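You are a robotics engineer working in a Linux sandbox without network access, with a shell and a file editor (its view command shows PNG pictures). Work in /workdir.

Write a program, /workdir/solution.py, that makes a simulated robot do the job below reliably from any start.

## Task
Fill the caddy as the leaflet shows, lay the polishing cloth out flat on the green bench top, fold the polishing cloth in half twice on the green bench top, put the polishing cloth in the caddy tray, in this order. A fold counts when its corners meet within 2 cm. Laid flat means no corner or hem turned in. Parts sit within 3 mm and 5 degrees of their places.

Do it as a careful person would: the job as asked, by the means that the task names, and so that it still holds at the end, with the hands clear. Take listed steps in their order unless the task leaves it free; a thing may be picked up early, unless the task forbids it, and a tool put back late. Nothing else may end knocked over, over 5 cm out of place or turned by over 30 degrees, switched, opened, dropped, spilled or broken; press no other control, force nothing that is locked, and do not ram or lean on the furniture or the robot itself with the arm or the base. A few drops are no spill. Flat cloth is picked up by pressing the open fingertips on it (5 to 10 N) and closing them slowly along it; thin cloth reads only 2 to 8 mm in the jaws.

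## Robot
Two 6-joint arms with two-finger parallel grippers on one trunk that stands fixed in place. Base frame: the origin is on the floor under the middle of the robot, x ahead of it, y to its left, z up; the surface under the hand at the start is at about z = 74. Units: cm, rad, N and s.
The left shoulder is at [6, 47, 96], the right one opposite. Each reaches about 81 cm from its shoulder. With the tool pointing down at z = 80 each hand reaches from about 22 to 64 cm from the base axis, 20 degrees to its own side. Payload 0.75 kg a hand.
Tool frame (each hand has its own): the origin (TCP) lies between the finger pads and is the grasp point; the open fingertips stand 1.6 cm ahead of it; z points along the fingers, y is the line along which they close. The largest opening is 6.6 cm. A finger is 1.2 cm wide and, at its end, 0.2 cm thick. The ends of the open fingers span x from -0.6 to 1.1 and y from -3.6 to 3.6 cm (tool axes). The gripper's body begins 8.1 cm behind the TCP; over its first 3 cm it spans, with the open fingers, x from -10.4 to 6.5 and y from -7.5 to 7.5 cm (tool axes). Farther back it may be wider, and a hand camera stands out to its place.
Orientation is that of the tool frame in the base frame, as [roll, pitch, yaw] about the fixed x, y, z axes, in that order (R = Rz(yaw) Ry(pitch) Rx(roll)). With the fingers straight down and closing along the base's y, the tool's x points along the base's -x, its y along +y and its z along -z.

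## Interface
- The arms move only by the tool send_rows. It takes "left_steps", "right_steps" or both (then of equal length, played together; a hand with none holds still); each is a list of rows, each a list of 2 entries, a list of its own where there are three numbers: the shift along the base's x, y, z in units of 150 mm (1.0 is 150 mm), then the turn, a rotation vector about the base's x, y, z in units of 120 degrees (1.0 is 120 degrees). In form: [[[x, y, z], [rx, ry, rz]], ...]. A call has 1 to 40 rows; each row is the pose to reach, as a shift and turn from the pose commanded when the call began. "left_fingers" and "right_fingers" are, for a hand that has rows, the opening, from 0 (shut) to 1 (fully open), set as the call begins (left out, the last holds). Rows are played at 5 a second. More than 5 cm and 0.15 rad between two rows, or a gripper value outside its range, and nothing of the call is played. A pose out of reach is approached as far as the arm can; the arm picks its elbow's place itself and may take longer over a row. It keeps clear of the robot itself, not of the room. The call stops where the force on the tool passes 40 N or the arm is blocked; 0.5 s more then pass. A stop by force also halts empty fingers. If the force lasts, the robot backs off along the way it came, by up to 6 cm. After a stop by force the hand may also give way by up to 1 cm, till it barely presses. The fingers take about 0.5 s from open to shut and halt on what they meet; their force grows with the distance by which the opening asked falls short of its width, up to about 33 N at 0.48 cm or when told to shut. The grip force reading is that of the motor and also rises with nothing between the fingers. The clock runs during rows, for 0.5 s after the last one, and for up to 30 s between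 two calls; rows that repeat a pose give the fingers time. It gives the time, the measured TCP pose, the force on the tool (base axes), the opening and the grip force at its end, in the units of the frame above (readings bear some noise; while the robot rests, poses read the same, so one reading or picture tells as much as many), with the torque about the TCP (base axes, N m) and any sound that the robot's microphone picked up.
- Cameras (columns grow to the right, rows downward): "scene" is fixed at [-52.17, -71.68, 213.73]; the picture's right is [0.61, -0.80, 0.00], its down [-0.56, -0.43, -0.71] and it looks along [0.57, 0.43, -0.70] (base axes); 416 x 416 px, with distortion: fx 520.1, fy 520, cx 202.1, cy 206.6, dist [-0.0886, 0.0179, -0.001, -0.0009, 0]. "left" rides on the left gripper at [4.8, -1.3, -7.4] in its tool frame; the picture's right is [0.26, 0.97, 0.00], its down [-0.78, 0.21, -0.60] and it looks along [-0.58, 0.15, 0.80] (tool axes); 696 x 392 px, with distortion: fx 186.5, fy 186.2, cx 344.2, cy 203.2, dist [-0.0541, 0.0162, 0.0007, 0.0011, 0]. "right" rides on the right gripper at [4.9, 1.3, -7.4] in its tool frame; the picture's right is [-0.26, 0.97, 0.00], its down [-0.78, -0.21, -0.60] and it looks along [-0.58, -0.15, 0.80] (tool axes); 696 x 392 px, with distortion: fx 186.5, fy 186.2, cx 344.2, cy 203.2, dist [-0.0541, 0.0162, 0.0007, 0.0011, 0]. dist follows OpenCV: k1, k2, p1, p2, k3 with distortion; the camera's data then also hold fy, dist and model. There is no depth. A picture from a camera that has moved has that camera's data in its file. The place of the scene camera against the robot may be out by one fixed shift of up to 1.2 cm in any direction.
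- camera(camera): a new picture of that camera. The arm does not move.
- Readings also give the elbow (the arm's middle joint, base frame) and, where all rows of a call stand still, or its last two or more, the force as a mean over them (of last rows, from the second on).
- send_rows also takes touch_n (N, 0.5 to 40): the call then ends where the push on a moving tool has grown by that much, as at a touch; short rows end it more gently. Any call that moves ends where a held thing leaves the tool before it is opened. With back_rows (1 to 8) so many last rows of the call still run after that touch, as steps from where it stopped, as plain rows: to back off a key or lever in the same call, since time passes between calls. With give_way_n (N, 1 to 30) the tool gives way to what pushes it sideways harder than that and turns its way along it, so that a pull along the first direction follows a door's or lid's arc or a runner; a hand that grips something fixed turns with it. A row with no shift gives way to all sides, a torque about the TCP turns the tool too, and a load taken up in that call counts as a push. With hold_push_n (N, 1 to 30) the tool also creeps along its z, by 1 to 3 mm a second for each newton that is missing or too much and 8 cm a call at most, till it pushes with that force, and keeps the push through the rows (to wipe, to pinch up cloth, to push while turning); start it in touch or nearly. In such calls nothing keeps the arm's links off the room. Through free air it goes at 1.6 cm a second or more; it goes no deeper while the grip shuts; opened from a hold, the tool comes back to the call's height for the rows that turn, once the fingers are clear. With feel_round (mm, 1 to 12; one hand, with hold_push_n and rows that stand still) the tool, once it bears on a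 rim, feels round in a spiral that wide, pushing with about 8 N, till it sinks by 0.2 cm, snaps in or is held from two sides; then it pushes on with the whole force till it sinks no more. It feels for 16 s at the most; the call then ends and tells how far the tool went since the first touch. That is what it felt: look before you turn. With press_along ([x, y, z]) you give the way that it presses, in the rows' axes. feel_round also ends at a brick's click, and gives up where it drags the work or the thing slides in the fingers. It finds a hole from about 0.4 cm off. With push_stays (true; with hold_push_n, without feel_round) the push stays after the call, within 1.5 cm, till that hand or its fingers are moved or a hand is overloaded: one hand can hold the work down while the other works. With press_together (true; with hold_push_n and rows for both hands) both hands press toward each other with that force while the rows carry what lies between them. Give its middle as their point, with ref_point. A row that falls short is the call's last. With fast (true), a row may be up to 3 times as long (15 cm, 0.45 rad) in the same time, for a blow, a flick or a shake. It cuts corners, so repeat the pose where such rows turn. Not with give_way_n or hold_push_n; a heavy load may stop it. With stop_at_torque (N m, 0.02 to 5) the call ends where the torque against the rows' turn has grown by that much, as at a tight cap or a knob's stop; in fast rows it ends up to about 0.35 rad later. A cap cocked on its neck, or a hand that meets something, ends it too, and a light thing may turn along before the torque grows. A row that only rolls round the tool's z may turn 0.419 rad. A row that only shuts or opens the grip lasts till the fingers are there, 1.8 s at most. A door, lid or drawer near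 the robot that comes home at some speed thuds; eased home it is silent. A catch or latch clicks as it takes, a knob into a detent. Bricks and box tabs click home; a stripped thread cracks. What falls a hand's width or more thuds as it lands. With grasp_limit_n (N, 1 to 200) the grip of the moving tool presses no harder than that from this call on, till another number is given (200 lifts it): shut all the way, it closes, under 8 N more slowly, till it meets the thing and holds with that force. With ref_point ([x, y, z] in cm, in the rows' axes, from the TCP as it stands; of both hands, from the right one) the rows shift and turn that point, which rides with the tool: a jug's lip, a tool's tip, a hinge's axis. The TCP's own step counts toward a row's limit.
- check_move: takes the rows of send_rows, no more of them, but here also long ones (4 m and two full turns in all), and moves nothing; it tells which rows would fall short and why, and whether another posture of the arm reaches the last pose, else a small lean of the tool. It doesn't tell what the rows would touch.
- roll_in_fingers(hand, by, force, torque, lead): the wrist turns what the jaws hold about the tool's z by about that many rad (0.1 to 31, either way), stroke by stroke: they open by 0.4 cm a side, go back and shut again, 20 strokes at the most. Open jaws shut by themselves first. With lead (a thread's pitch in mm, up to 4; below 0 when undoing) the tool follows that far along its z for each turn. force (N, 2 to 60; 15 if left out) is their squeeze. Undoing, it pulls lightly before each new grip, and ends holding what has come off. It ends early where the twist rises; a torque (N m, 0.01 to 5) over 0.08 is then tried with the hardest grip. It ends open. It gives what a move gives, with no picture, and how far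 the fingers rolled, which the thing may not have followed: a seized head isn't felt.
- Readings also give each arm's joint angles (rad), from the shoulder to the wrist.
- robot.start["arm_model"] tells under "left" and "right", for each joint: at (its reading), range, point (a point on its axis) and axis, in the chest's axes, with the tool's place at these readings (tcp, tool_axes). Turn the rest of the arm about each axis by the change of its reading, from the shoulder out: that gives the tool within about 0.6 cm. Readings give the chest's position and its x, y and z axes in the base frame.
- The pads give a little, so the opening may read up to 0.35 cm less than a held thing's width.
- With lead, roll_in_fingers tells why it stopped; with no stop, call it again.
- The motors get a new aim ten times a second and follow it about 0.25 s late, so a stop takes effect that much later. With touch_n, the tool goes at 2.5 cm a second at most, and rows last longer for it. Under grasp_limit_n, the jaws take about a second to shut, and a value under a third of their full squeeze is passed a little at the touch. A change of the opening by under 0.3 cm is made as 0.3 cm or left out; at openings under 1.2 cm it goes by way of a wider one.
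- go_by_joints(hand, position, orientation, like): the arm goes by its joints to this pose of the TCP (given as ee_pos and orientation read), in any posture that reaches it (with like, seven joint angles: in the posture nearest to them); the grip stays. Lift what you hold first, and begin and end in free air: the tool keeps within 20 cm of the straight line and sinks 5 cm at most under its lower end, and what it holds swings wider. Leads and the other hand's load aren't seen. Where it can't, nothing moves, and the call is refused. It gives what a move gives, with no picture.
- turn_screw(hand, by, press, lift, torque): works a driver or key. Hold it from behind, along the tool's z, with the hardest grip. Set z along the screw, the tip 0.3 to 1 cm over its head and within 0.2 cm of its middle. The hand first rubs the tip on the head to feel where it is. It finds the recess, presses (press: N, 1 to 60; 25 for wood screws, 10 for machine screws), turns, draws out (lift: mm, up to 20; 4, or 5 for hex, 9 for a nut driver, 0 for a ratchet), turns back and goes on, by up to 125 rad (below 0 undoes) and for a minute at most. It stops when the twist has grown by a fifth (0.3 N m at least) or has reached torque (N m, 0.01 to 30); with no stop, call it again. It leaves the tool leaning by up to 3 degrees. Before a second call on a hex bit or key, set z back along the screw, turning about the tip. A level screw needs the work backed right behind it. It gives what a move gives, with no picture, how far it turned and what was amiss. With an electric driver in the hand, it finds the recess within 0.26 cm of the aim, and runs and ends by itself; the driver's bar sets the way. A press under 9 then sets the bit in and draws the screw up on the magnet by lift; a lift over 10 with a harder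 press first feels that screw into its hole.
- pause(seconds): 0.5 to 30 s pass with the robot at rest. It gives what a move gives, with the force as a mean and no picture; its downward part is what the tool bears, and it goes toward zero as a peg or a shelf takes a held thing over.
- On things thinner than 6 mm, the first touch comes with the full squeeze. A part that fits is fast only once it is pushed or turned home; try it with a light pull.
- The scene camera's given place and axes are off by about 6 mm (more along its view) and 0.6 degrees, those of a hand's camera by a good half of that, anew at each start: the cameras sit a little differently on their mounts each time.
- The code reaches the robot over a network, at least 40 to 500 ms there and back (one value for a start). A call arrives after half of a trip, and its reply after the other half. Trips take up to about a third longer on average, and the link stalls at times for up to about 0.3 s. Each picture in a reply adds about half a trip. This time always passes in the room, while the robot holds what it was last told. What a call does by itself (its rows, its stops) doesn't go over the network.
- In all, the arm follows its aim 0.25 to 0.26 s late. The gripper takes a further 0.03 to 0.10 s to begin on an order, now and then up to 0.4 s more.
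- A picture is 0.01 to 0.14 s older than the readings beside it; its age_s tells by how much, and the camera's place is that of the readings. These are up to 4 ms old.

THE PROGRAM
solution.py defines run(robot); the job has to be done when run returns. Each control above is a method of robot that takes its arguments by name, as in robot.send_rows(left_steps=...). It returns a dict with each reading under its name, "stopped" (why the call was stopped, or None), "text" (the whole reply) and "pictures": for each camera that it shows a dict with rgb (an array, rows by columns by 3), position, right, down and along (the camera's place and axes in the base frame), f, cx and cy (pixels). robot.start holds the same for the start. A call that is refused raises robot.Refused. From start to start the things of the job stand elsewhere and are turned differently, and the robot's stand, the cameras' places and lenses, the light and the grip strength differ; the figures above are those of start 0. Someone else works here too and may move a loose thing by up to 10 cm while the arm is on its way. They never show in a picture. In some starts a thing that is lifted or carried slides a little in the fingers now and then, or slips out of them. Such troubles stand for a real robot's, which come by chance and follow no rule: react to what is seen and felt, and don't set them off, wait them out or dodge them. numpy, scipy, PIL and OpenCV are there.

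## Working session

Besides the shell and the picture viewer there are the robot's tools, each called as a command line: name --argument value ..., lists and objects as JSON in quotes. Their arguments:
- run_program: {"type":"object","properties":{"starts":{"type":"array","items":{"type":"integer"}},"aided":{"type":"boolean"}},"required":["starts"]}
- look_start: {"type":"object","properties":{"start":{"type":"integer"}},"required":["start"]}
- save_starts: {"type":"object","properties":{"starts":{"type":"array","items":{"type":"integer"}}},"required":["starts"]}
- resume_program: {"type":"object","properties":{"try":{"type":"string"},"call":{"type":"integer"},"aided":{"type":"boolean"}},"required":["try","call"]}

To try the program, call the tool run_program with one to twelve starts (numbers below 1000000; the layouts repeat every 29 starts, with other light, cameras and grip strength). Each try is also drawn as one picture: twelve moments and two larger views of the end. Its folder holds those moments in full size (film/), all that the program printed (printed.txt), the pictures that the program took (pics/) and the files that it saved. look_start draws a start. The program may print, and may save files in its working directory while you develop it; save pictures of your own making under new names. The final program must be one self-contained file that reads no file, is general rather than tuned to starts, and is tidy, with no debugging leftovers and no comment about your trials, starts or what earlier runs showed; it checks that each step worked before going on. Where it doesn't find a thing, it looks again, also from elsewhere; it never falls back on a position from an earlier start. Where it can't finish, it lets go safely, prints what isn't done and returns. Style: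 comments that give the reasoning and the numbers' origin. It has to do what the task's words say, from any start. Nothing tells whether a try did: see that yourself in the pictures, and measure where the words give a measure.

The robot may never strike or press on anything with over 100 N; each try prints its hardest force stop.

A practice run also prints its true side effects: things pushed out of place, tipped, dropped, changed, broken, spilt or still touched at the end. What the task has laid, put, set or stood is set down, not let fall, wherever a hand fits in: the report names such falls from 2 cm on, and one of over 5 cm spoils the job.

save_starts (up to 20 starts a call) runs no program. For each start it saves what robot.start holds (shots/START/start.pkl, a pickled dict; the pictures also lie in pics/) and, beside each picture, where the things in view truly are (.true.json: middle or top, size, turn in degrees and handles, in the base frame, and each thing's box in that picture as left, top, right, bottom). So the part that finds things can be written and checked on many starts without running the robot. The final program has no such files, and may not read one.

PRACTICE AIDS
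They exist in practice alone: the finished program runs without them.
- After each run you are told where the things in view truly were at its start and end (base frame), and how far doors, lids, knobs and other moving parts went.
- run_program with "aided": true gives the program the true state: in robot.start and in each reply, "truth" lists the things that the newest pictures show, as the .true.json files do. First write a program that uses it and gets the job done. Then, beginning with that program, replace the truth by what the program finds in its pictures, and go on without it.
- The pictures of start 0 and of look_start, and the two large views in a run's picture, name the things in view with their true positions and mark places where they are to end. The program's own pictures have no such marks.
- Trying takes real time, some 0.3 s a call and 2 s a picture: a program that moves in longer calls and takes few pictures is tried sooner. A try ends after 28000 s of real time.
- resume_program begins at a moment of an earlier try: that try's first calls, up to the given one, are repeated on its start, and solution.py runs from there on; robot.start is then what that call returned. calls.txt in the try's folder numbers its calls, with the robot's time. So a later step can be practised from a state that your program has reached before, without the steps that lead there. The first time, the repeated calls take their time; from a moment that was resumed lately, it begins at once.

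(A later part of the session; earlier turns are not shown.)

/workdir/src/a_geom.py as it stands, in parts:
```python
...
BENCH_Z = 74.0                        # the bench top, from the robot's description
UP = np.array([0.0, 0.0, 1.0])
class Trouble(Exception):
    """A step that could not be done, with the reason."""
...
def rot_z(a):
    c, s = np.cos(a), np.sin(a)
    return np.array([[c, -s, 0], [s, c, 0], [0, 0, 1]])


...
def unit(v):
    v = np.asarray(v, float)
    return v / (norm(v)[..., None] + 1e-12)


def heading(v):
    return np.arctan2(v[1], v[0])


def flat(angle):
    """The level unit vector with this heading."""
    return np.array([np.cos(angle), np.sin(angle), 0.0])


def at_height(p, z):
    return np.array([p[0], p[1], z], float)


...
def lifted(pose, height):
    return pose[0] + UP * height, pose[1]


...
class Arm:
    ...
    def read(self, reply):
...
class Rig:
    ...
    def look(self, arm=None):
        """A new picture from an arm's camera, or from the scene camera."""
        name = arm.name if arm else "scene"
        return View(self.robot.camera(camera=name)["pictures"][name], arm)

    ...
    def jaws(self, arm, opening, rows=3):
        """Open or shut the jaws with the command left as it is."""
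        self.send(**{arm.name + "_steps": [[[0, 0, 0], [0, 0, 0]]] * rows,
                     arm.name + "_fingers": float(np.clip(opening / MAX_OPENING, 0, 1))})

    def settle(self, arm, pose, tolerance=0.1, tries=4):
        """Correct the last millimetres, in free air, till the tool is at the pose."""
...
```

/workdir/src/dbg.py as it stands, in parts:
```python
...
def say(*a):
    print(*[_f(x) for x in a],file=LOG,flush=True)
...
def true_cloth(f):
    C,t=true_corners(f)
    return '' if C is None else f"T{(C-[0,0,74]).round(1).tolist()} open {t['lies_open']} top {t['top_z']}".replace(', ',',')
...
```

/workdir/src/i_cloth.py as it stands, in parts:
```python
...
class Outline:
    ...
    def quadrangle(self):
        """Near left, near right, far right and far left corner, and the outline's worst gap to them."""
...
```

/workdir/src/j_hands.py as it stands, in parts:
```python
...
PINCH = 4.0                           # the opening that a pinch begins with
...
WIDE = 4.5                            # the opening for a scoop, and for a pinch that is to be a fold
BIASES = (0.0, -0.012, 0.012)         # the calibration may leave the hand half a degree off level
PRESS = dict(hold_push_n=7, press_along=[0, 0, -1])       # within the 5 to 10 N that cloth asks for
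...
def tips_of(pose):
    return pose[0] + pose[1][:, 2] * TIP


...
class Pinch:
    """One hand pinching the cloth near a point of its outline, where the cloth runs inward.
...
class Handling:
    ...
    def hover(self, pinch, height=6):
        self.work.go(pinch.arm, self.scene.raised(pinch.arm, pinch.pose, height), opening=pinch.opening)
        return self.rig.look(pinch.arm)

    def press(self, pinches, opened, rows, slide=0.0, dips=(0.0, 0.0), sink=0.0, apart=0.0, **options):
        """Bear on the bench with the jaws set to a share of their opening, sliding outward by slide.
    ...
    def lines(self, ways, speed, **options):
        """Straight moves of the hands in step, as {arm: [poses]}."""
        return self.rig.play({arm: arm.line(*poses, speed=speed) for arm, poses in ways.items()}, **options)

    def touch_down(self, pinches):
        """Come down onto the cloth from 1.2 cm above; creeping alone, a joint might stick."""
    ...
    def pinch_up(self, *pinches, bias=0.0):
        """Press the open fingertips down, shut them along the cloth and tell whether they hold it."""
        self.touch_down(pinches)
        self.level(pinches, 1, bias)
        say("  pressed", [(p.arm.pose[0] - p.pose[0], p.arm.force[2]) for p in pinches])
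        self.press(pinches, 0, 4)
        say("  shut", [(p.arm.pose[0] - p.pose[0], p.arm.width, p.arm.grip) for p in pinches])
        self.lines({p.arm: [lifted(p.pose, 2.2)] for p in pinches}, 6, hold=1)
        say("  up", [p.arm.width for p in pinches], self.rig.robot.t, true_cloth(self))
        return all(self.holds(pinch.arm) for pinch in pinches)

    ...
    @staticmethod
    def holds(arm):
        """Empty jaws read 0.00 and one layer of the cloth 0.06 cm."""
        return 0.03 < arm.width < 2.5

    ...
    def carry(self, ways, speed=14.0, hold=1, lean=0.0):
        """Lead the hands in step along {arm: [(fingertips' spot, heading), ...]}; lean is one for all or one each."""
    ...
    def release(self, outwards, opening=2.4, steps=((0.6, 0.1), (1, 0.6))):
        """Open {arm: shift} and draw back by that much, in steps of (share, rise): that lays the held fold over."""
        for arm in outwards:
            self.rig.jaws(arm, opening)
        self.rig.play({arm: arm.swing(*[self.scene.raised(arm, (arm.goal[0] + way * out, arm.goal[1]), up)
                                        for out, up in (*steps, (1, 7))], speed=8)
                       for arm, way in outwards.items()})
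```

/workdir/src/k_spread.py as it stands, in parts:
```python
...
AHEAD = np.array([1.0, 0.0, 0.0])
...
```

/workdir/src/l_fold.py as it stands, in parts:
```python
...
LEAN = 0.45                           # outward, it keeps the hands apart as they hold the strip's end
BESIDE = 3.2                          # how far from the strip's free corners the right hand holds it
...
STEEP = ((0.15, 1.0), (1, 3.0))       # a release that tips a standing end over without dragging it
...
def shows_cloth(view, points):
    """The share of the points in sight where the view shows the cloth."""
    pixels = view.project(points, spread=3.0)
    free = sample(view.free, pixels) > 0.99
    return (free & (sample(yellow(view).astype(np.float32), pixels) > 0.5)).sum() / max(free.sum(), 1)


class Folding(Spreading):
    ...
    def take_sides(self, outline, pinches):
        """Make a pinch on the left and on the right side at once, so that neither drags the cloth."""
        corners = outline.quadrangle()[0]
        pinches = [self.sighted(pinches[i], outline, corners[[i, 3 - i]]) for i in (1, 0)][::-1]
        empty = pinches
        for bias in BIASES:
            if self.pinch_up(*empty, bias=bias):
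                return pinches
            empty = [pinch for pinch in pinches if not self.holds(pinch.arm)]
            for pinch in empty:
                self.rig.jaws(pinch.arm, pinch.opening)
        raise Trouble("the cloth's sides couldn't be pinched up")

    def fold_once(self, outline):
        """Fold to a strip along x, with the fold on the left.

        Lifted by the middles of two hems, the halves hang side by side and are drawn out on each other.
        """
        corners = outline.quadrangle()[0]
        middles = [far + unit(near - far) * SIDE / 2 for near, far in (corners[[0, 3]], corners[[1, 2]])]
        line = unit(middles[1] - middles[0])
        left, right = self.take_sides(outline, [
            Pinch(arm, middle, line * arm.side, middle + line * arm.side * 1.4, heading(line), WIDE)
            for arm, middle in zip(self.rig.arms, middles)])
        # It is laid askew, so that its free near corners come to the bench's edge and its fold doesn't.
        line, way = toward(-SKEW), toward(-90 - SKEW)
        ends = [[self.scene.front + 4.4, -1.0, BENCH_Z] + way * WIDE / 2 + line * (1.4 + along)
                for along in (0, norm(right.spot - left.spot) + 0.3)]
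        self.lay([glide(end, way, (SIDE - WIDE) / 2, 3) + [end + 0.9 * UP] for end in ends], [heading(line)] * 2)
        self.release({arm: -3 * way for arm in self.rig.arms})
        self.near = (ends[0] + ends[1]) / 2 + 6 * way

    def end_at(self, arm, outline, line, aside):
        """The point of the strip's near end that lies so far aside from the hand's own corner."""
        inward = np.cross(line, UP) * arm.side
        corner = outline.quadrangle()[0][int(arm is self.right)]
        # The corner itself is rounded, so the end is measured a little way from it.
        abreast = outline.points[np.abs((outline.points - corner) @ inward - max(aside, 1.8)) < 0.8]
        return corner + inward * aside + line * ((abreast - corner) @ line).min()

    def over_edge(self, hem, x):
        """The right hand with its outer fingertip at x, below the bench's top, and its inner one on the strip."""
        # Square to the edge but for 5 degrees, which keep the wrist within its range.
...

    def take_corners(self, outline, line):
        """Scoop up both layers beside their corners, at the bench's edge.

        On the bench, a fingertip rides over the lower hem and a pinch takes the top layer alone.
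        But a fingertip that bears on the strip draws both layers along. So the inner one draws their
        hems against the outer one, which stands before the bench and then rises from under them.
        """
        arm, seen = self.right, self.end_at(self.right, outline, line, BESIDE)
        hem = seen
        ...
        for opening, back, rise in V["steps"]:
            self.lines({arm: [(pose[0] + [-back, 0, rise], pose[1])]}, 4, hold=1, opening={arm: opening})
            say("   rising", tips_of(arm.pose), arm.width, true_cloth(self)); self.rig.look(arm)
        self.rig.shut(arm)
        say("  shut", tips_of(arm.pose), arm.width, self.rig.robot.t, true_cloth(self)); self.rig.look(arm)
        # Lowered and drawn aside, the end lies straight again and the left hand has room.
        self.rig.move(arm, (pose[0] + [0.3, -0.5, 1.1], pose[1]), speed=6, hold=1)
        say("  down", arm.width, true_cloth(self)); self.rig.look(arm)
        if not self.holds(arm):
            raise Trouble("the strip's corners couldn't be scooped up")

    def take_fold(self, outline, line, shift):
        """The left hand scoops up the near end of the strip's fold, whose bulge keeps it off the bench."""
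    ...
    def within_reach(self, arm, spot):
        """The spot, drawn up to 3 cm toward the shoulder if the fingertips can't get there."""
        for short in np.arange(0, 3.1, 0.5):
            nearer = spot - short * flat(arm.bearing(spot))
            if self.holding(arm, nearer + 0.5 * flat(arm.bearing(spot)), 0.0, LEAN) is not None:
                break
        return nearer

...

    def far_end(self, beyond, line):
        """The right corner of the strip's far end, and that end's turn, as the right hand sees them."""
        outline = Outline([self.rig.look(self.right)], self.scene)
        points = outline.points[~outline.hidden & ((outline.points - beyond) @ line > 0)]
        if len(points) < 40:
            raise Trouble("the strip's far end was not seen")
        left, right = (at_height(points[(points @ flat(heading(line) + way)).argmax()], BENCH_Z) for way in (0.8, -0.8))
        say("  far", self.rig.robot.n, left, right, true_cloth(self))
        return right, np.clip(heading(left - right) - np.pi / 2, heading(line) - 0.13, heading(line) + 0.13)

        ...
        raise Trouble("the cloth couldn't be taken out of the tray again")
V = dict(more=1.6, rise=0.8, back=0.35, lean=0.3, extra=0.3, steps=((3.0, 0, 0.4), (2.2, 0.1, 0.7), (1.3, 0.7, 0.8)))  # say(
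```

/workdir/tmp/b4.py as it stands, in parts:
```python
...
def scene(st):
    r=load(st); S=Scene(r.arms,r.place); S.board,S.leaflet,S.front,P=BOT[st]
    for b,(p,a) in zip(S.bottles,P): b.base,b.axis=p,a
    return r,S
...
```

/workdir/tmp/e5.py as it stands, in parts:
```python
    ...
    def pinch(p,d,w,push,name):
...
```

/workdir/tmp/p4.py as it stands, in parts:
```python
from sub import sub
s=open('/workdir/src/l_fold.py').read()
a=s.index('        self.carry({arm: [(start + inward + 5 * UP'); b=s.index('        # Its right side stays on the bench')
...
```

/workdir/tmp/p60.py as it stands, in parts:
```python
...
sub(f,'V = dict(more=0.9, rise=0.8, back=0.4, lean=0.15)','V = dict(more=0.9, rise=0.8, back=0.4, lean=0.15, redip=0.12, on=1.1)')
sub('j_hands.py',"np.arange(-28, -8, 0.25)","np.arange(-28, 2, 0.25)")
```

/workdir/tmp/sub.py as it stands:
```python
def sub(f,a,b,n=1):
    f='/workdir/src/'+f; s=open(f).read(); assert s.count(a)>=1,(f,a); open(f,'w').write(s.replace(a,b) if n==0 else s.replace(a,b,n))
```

```bash
cd /workdir; cp src/l_fold.py old/l_fold_v14.py; cat tmp/e7.py; grep -hE "^FLAT" runs/046_*/log.txt /dev/null -H | cut -c6-50 | tr '\n' ' '; cd tmp; cat > p5.py <<'E'
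from sub import sub
sub('j_hands.py','return all(self.holds(pinch.arm) for pinch in pinches)','return all(self.holds(pinch.arm, PLEAT) for pinch in pinches)')
sub('j_hands.py','''    def holds(arm):
        """Empty jaws read 0.00 and one layer of the cloth 0.06 cm."""
        return 0.03 < arm.width < 2.5''','''    def holds(arm, least=0.03):
        """Empty jaws read 0.00 and one layer of the cloth 0.06 cm."""
        return least < arm.width < 2.5''')
sub('j_hands.py','''BIASES = ''','''PLEAT = 0.1                           # jaws that read less after a pinch have only the very hem, and lose it
BIASES = ''')
sub('l_fold.py','if not self.holds(pinch.arm)]','if not self.holds(pinch.arm, PLEAT)]')
sub('l_fold.py','self.scene.front + 4.4, -1.0','self.scene.front + 5.1, -1.0')
sub('l_fold.py','''    def take_corners(self''','''    def draw_back(self, outline, line, distance):
        """Draw the strip away from the bench's edge, with a fingertip that bears on its far part."""
        spot = outline.middle + 7 * line
        drag = Pinch(self.right, spot, -line, spot - 2 * line, heading(line) + np.pi / 2, PINCH, 0.1)
        self.hover(drag, 4)
        self.touch_down([drag])
        self.press([drag], 1, 3)
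        self.press([drag], 1, 4, slide=distance + 0.4)                 # the arm gives way by 0.4 cm
        self.lines({self.right: [lifted(self.right.pose, 5)]}, 8)
        say("  drawn back", distance, true_cloth(self))

    def take_corners(self''')
sub('l_fold.py','''        if not self.holds(arm):
            raise Trouble("the strip's corners couldn't be scooped up")''','''        # Two layers read 0.24 cm and one 0.17 cm, with the hem. As grips differ, later tries ask for less.
        if not self.holds(arm, 0.205 - 0.025 * self.tries):
            raise Trouble("the strip's corners couldn't be scooped up")''')
s=open('/workdir/src/l_fold.py').read()
a=s.index('        corners = outline.quadrangle()[0]\n        line = unit(corners[2:]'); b=s.index('    def far_end(')
s=s[:a]+'''        corners = outline.quadrangle()[0]
        line = unit(corners[2:].sum(0) - corners[:2].sum(0))
        overhang = self.scene.front - self.end_at(self.right, outline, line, BESIDE)[0]
        if overhang > 0.3:            # a hem that droops would go under the fingertip
            self.draw_back(outline, line, overhang + 0.5)
            outline = self.look("drawn")
            corners = outline.quadrangle()[0]
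            line = unit(corners[2:].sum(0) - corners[:2].sum(0))
        across = np.cross(UP, line)
        self.take_corners(outline, line)
        drawn = min(self.scene.front - 2.4 - corners[1, 0], 0) * AHEAD            # the whole strip has followed
        place = at_height(tips_of(self.right.pose), BENCH_Z)
        holders = {self.right: 0.0}   # how far to the left of the right hand each hand is

        def lead(spots, turn, speed, hold=1, lean=LEAN):
            self.carry({arm: [(self.within_reach(arm, spot + flat(turn + np.pi / 2) * aside), turn + arm.side * np.pi / 2)
                              for spot in spots] for arm, aside in holders.items()}, speed, hold, lean)

        try:
            # With less slack than this, the hands would pull against each other and jump as they open.
            holders = {self.left: (self.take_fold(outline, line, drawn) - place) @ across - 0.8, **holders}
            lead([place + 2 * line + 6 * UP], heading(line), 7)
            bared = np.array([place + line * x + across * y for x in (0, 0.5, 1) for y in np.arange(1, 6, 0.5)])
            share = shows_cloth(self.rig.look(self.right), bared)
            say("  lifted", self.rig.robot.n, self.left.width, self.right.width, "stayed", share, holders[self.left], true_cloth(self))
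            if share > 0.5:
                raise Trouble("the lower layer stayed on the bench")
        except Trouble:
            # Laid back, the strip can be taken up again.
            if self.left in holders:
                with suppress(Trouble):
                    lead([place + 0.5 * line + 0.8 * UP], heading(line), 7, lean=(LEAN + 0.1, 0.15))
            else:
                self.release({self.left: -0.3 * AHEAD}, WIDE + 0.5)
            self.release({arm: -line for arm in holders}, 3.0, STEEP)
            raise
        # The far end is out of the left hand's reach, so the strip is drawn nearer first.
        back = place + line * (self.scene.front - 2.6 - place[0])
        lead([back + 3 * line + 8.5 * UP, back + 11.3 * UP], heading(line), 9)
        say("  dragged", true_cloth(self))
        lead([back + 4 * line + 12.5 * UP, back + 9.5 * line + 11.5 * UP], heading(line), 9, 3)
        corner, turn = self.far_end(back + 15 * line, line)
        # Let go, the corners reach 2.3 cm beyond the jaws. Scooped askew, they are 0.7 cm farther aside.
        end, line, upright = corner + rot_z(turn) @ [-2.3, BESIDE + 0.7, 0], flat(turn), (LEAN, V["lean"])
        lead([end - 7 * line + 8 * UP, end - 2.5 * line + 4 * UP, end - 0.7 * line + 2 * UP, end + 0.9 * UP], turn, 7, 2, upright)
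        say("  laid", end, tips_of(self.right.pose), tips_of(self.left.pose), self.left.force, true_cloth(self)); self.rig.look(self.right)
        # The left hand leans far back, so its rear finger tips the end over as it rises.
        self.release({self.left: 1.5 * line}, 2.4, STEEP)
        self.rig.settle(self.right, self.right.goal, 0.2, 2)
        say("  left off", tips_of(self.right.pose), true_cloth(self)); self.rig.look(self.right)
        self.release({self.right: V["way"] * line}, V["open"], V["steep"])
        say("  released", tips_of(self.right.pose), true_cloth(self))
        self.near = corner + [-8, 8, 0]

'''+s[b:]
s=s[:s.index('V = dict(')]+'V = dict(more=2.0, rise=0.9, back=0.35, lean=0.3, extra=0.3, way=3.5, open=WIDE, steep=STEEP, steps=((3.0, 0, 0.35), (2.2, 0, 0.6), (1.3, 0.35, 0.7)))  # say(\n'
open('/workdir/src/l_fold.py','w').write(s)
E
python3 p5.py; grep -n "def settle" -A16 ../src/a_geom.py; cat ../src/g_work.py | sed -n 1,129p
```

```text
def main(robot):
    import os; say(os.getcwd())
    w=Workplace(robot); w.get_acquainted(); say('acq',robot.t,w.scene.caddy,[b.name for b in w.scene.known()])
    pickle.dump(([(a.offsets,a.mount) for a in w.rig.arms],w.scene.caddy,w.scene.board,w.scene.leaflet,w.scene.front),open('cal.pkl','wb'))
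    Filling(w).run(); w.park(w.left); say('done',robot.t); print('done',robot.t,NTROUBLE[0])
046_start504/log.txt:FLAT 117 291.7 046_start505/log.txt:FLAT 138 314.9 046_start506/log.txt:FLAT 224 529.3 046_start509/log.txt:FLAT 218 524.9 046_start510/log.txt:FLAT 138 339.5 046_start511/log.txt:FLAT 236 547.7 046_start512/log.txt:FLAT 118 299.0 046_start513/log.txt:FLAT 154 352.9 046_start515/log.txt:FLAT 153 382.7 356:    def settle(self, arm, pose, tolerance=0.1, tries=4):
357-        """Correct the last millimetres, in free air, till the tool is at the pose."""
358-        for _ in range(tries):
359-            now = arm.pose
360-            if norm(now[0] - pose[0]) + 8 * norm(vector_of(now[1] @ pose[1].T)) < tolerance:
361-                break
362-            before, aim, lead = arm.angles, arm.follow([pose])[0], arm.lead
363-            aim = np.where(np.abs(aim - before) > 0.001, aim, before)
364-            if self.play({arm: [aim]}, hold=1):
365-                break
366-            # A joint that turned round and went too far has less friction than was thought.
367-            over = (arm.angles - aim) * arm.lead * (arm.lead == -lead)
368-            arm.friction = np.clip(arm.friction - 0.3 * over, 0.2 * FRICTION, 1.4 * FRICTION)
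369-            arm.resync()
370-        arm.goal = pose
371-
372-    def shut(self, arm):


# ---------------------------------------------------------------- getting to know the workplace

# Views as the point looked at (from the caddy's middle), the distance, the heading (degrees off
# the bearing from the shoulder), the tilt and the roll. Those of the caddy differ in every joint,
# so that the calibration can tell the joints' errors apart.
CADDY_VIEWS = {
    "left": [((4, 0), 26, 0, 10, 0), ((4, 0), 22, 0, 28, 60), ((8, 0), 17, 0, 20, -70),
             ((4, 0), 22, -69, 25, 0), ((4, 0), 22, 57, 25, 0)],
    "right": [((4, 0), 38, 0, 50, 0), ((4, 0), 34, -17, 48, 60), ((4, 0), 34, 11, 48, -60)]}
BOARD_VIEWS = [((16, 16), 24, 12, 18, 0), ((10, 22), 23, -63, 25, 0), ((-9, 22), 23, -78, 15, 0),
               ((-9, 22), 23, 90, 20, 0), ((8, 24), 23, 65, 25, 0)]
WIDER_VIEWS = [((14, 38), 24, 30, 22, 0), ((-4, 42), 24, 0, 15, 0), ((-4, 40), 24, -70, 22, 0),
               ((20, 4), 22, 20, 30, 0), ((14, -20), 28, 0, 42, 0), ((-6, -22), 26, 0, 35, 0),
               ((-12, 4), 22, 60, 15, 0)]
ABOVE_ALL = BENCH_Z + 17              # the TCP is clear of every bottle at this height


class Workplace:
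    """The rig, and what its cameras have found out about the arms and the bench."""

    def __init__(self, robot):
        self.rig = Rig(robot)
        self.left, self.right = self.rig.arms
        self.scene = None

    def go(self, arm, pose, opening=None, load=None, speed=20.0):
        """Move through free air to the pose; load is the bottle in the hand."""
        balls = hand_balls(max(arm.width, opening or 0))
        if load:
            balls = np.vstack([balls, load.balls()])
        poses = self.scene.route(arm, pose, balls, load) if self.scene else [pose]
        stopped = self.rig.swing(arm, *poses, opening=opening, speed=speed, hold=2)
        if stopped and norm(arm.pose[0] - pose[0]) > 1.5:
            raise Trouble(f"the {arm.name} hand was stopped on its way: {stopped}")

    def park(self, arm):
        """Bring a hand up and to its own side, out of the other's way."""
        self.go(arm, (arm.shoulder + [30, 8 * arm.side, 4], tool(0.25 * arm.side)))

    def views(self, arm, table):
        """The pictures from those of a table's views that the arm reaches, one at a time."""
        for (dx, dy), distance, turn, tilt, roll in table:
            target = at_height(self.scene.caddy[:2] + [dx, dy], BENCH_Z + 2)
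            pose = aimed(target, distance, arm.bearing(target) + np.radians(turn), tilt, roll)
            if arm.reaches(pose):
                self.go(arm, pose, opening=0, speed=24)
                yield self.rig.look(arm)

    def find_caddy(self):
        """The caddy's rough place, from the first pictures and as many more as it takes."""
        pictures = self.rig.robot.start["pictures"]
        views = [View(pictures["scene"])] + [View(pictures[arm.name], arm) for arm in self.rig.arms]
        self.park(self.right)
        for y, enough in ((None, 0.75), (22, 0.55), (5, 0.5), (45, 0.3)):
            if y:
                self.go(self.left, aimed([45, y, BENCH_Z], 30, self.left.bearing([45, y, 0]), 12), opening=0)
                views.append(self.rig.look(self.left))
            place, score = match_caddy(views)
            if score > enough:
                return place
        raise Trouble("the caddy was not found")

    def get_acquainted(self):
        """Find the caddy, calibrate both arms on it, then find the bottles."""
        self.scene = Scene(self.rig.arms, self.find_caddy())
        calibration = Calibration(self.rig.arms, self.scene.caddy)
        views = self.calibrate(self.left, calibration) + list(self.views(self.left, BOARD_VIEWS))
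        self.park(self.left)
        self.calibrate(self.right, calibration)
        self.park(self.right)
        for view in views:
            view.refresh()
        self.find_bottles(views)

    def calibrate(self, arm, calibration):
        views, used = [], 0
        for view in self.views(arm, CADDY_VIEWS[arm.name] * 2):
            views.append(view)
            used += calibration.add(view)
            self.scene.caddy = calibration.place
            if used == len(CADDY_VIEWS[arm.name]):
                break
        if used < 2:
            raise Trouble(f"the {arm.name} camera didn't make out the caddy")
        return views

    def caddy_in(self, view, reaches, spread):
        """The caddy's origin and rotation as this view shows them, and how many edge points fit."""
        (p, axes), _, count = register(view, self.scene.caddy, reaches, spread, self.scene.known())
        rot = view.pose[1] @ axes.T
        say("  count", count)
        return view.pose[0] - rot @ p, rot, count

    def look_again(self):
        """Find everything anew, after something has turned out not to be where it was."""
        scene = self.scene
        views = list(self.views(self.left, CADDY_VIEWS["left"][:1]))
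        scene.caddy = match_caddy(views + [self.rig.look()])[0]
        views += self.views(self.left, CADDY_VIEWS["left"][1:])
        scene.caddy = match_caddy(views)[0]
        for bottle in scene.bottles:
            bottle.base = scene.hole(bottle) if bottle.seated else None
        poses = [self.caddy_in(view, (8, 5, 3, 2.5), (1.0, 0.03)) for view in views]
        places = [[*p[:2], heading(rot[:, 0])] for p, rot, count in poses if count >= 35]
        if not places:
            raise Trouble("the caddy was not found again")
        scene.caddy = np.median(places, axis=0)
        self.find_bottles(views + list(self.views(self.left, BOARD_VIEWS)))

    def find_bottles(self, views):
        """Find the bottles in the views, with more views and farther afield if one is missing."""
        scene = self.scene
        scene.find_furniture(views)
        for bottle in scene.bottles:
            bottle.base, bottle.axis = scene.hole(bottle), UP
            bottle.seated = bottle.seated and bottle.sits_in_hole(views)
            bottle.base = bottle.base if bottle.seated else None
        for span, least in (((-16, 45), 0.5), ((-42, 60), 0.3)):
            # The white stick is the hardest to tell, so the others are ruled out first.
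            missing = sorted((b for b in scene.bottles if b.base is None), key=lambda b: b.colour is None)
            if missing and least < 0.5:
                views = views + list(self.views(self.left, WIDER_VIEWS))
            for bottle in missing:
                if bottle.search(views, np.arange(20, 80, 0.9), scene.caddy[1] + np.arange(*span, 0.9)) < least:
                    bottle.base = None
                else:
                    bottle.straighten()
```

```bash
cd /workdir; ls; wc -l src/*; cat tmp/e20.py; cat tmp/e7.py; cat build.sh
```

```text
__pycache__
b2.sh
build.sh
old
pics
runs
shots
solution.py
src
start0
tmp
   379 src/a_geom.py
   163 src/b_view.py
   180 src/c_caddy.py
    24 src/cam.py
   339 src/d_bottle.py
    76 src/dbg.py
   146 src/e_scene.py
    37 src/expbase.py
   167 src/f_plan.py
   129 src/g_work.py
   212 src/h_fill.py
   150 src/i_cloth.py
   305 src/j_hands.py
   302 src/k_spread.py
    33 src/kin.py
   372 src/l_fold.py
  3014 total
def seat(w):
    for b in w.scene.bottles: b.base,b.axis,b.seated=w.scene.hole(b),UP,True
def main(robot):
    w=quick(robot); seat(w); F=Folding(w); LIMIT[0]=470
    V.update(more=[1.6,1.3,1.9][START%3]); say('V',V)
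    look=F.look
    def limited(tag):
        O=look(tag)
        if robot.t>640 and tag!='fold_again': raise Abort('late')
        return O
    F.look=limited
    try: F.run(); say('END',robot.n,robot.t,true_cloth(F))
    except (Abort,Trouble) as t: say('ABORT',t)
def main(robot):
    import os; say(os.getcwd())
    w=Workplace(robot); w.get_acquainted(); say('acq',robot.t,w.scene.caddy,[b.name for b in w.scene.known()])
    pickle.dump(([(a.offsets,a.mount) for a in w.rig.arms],w.scene.caddy,w.scene.board,w.scene.leaflet,w.scene.front),open('cal.pkl','wb'))
    Filling(w).run(); w.park(w.left); say('done',robot.t); print('done',robot.t,NTROUBLE[0])
#!/bin/sh
cat src/[a-z]_*.py src/dbg.py "$1" > solution.py && python3 -m py_compile solution.py && (python3 -m pyflakes solution.py 2>/dev/null | head)
```

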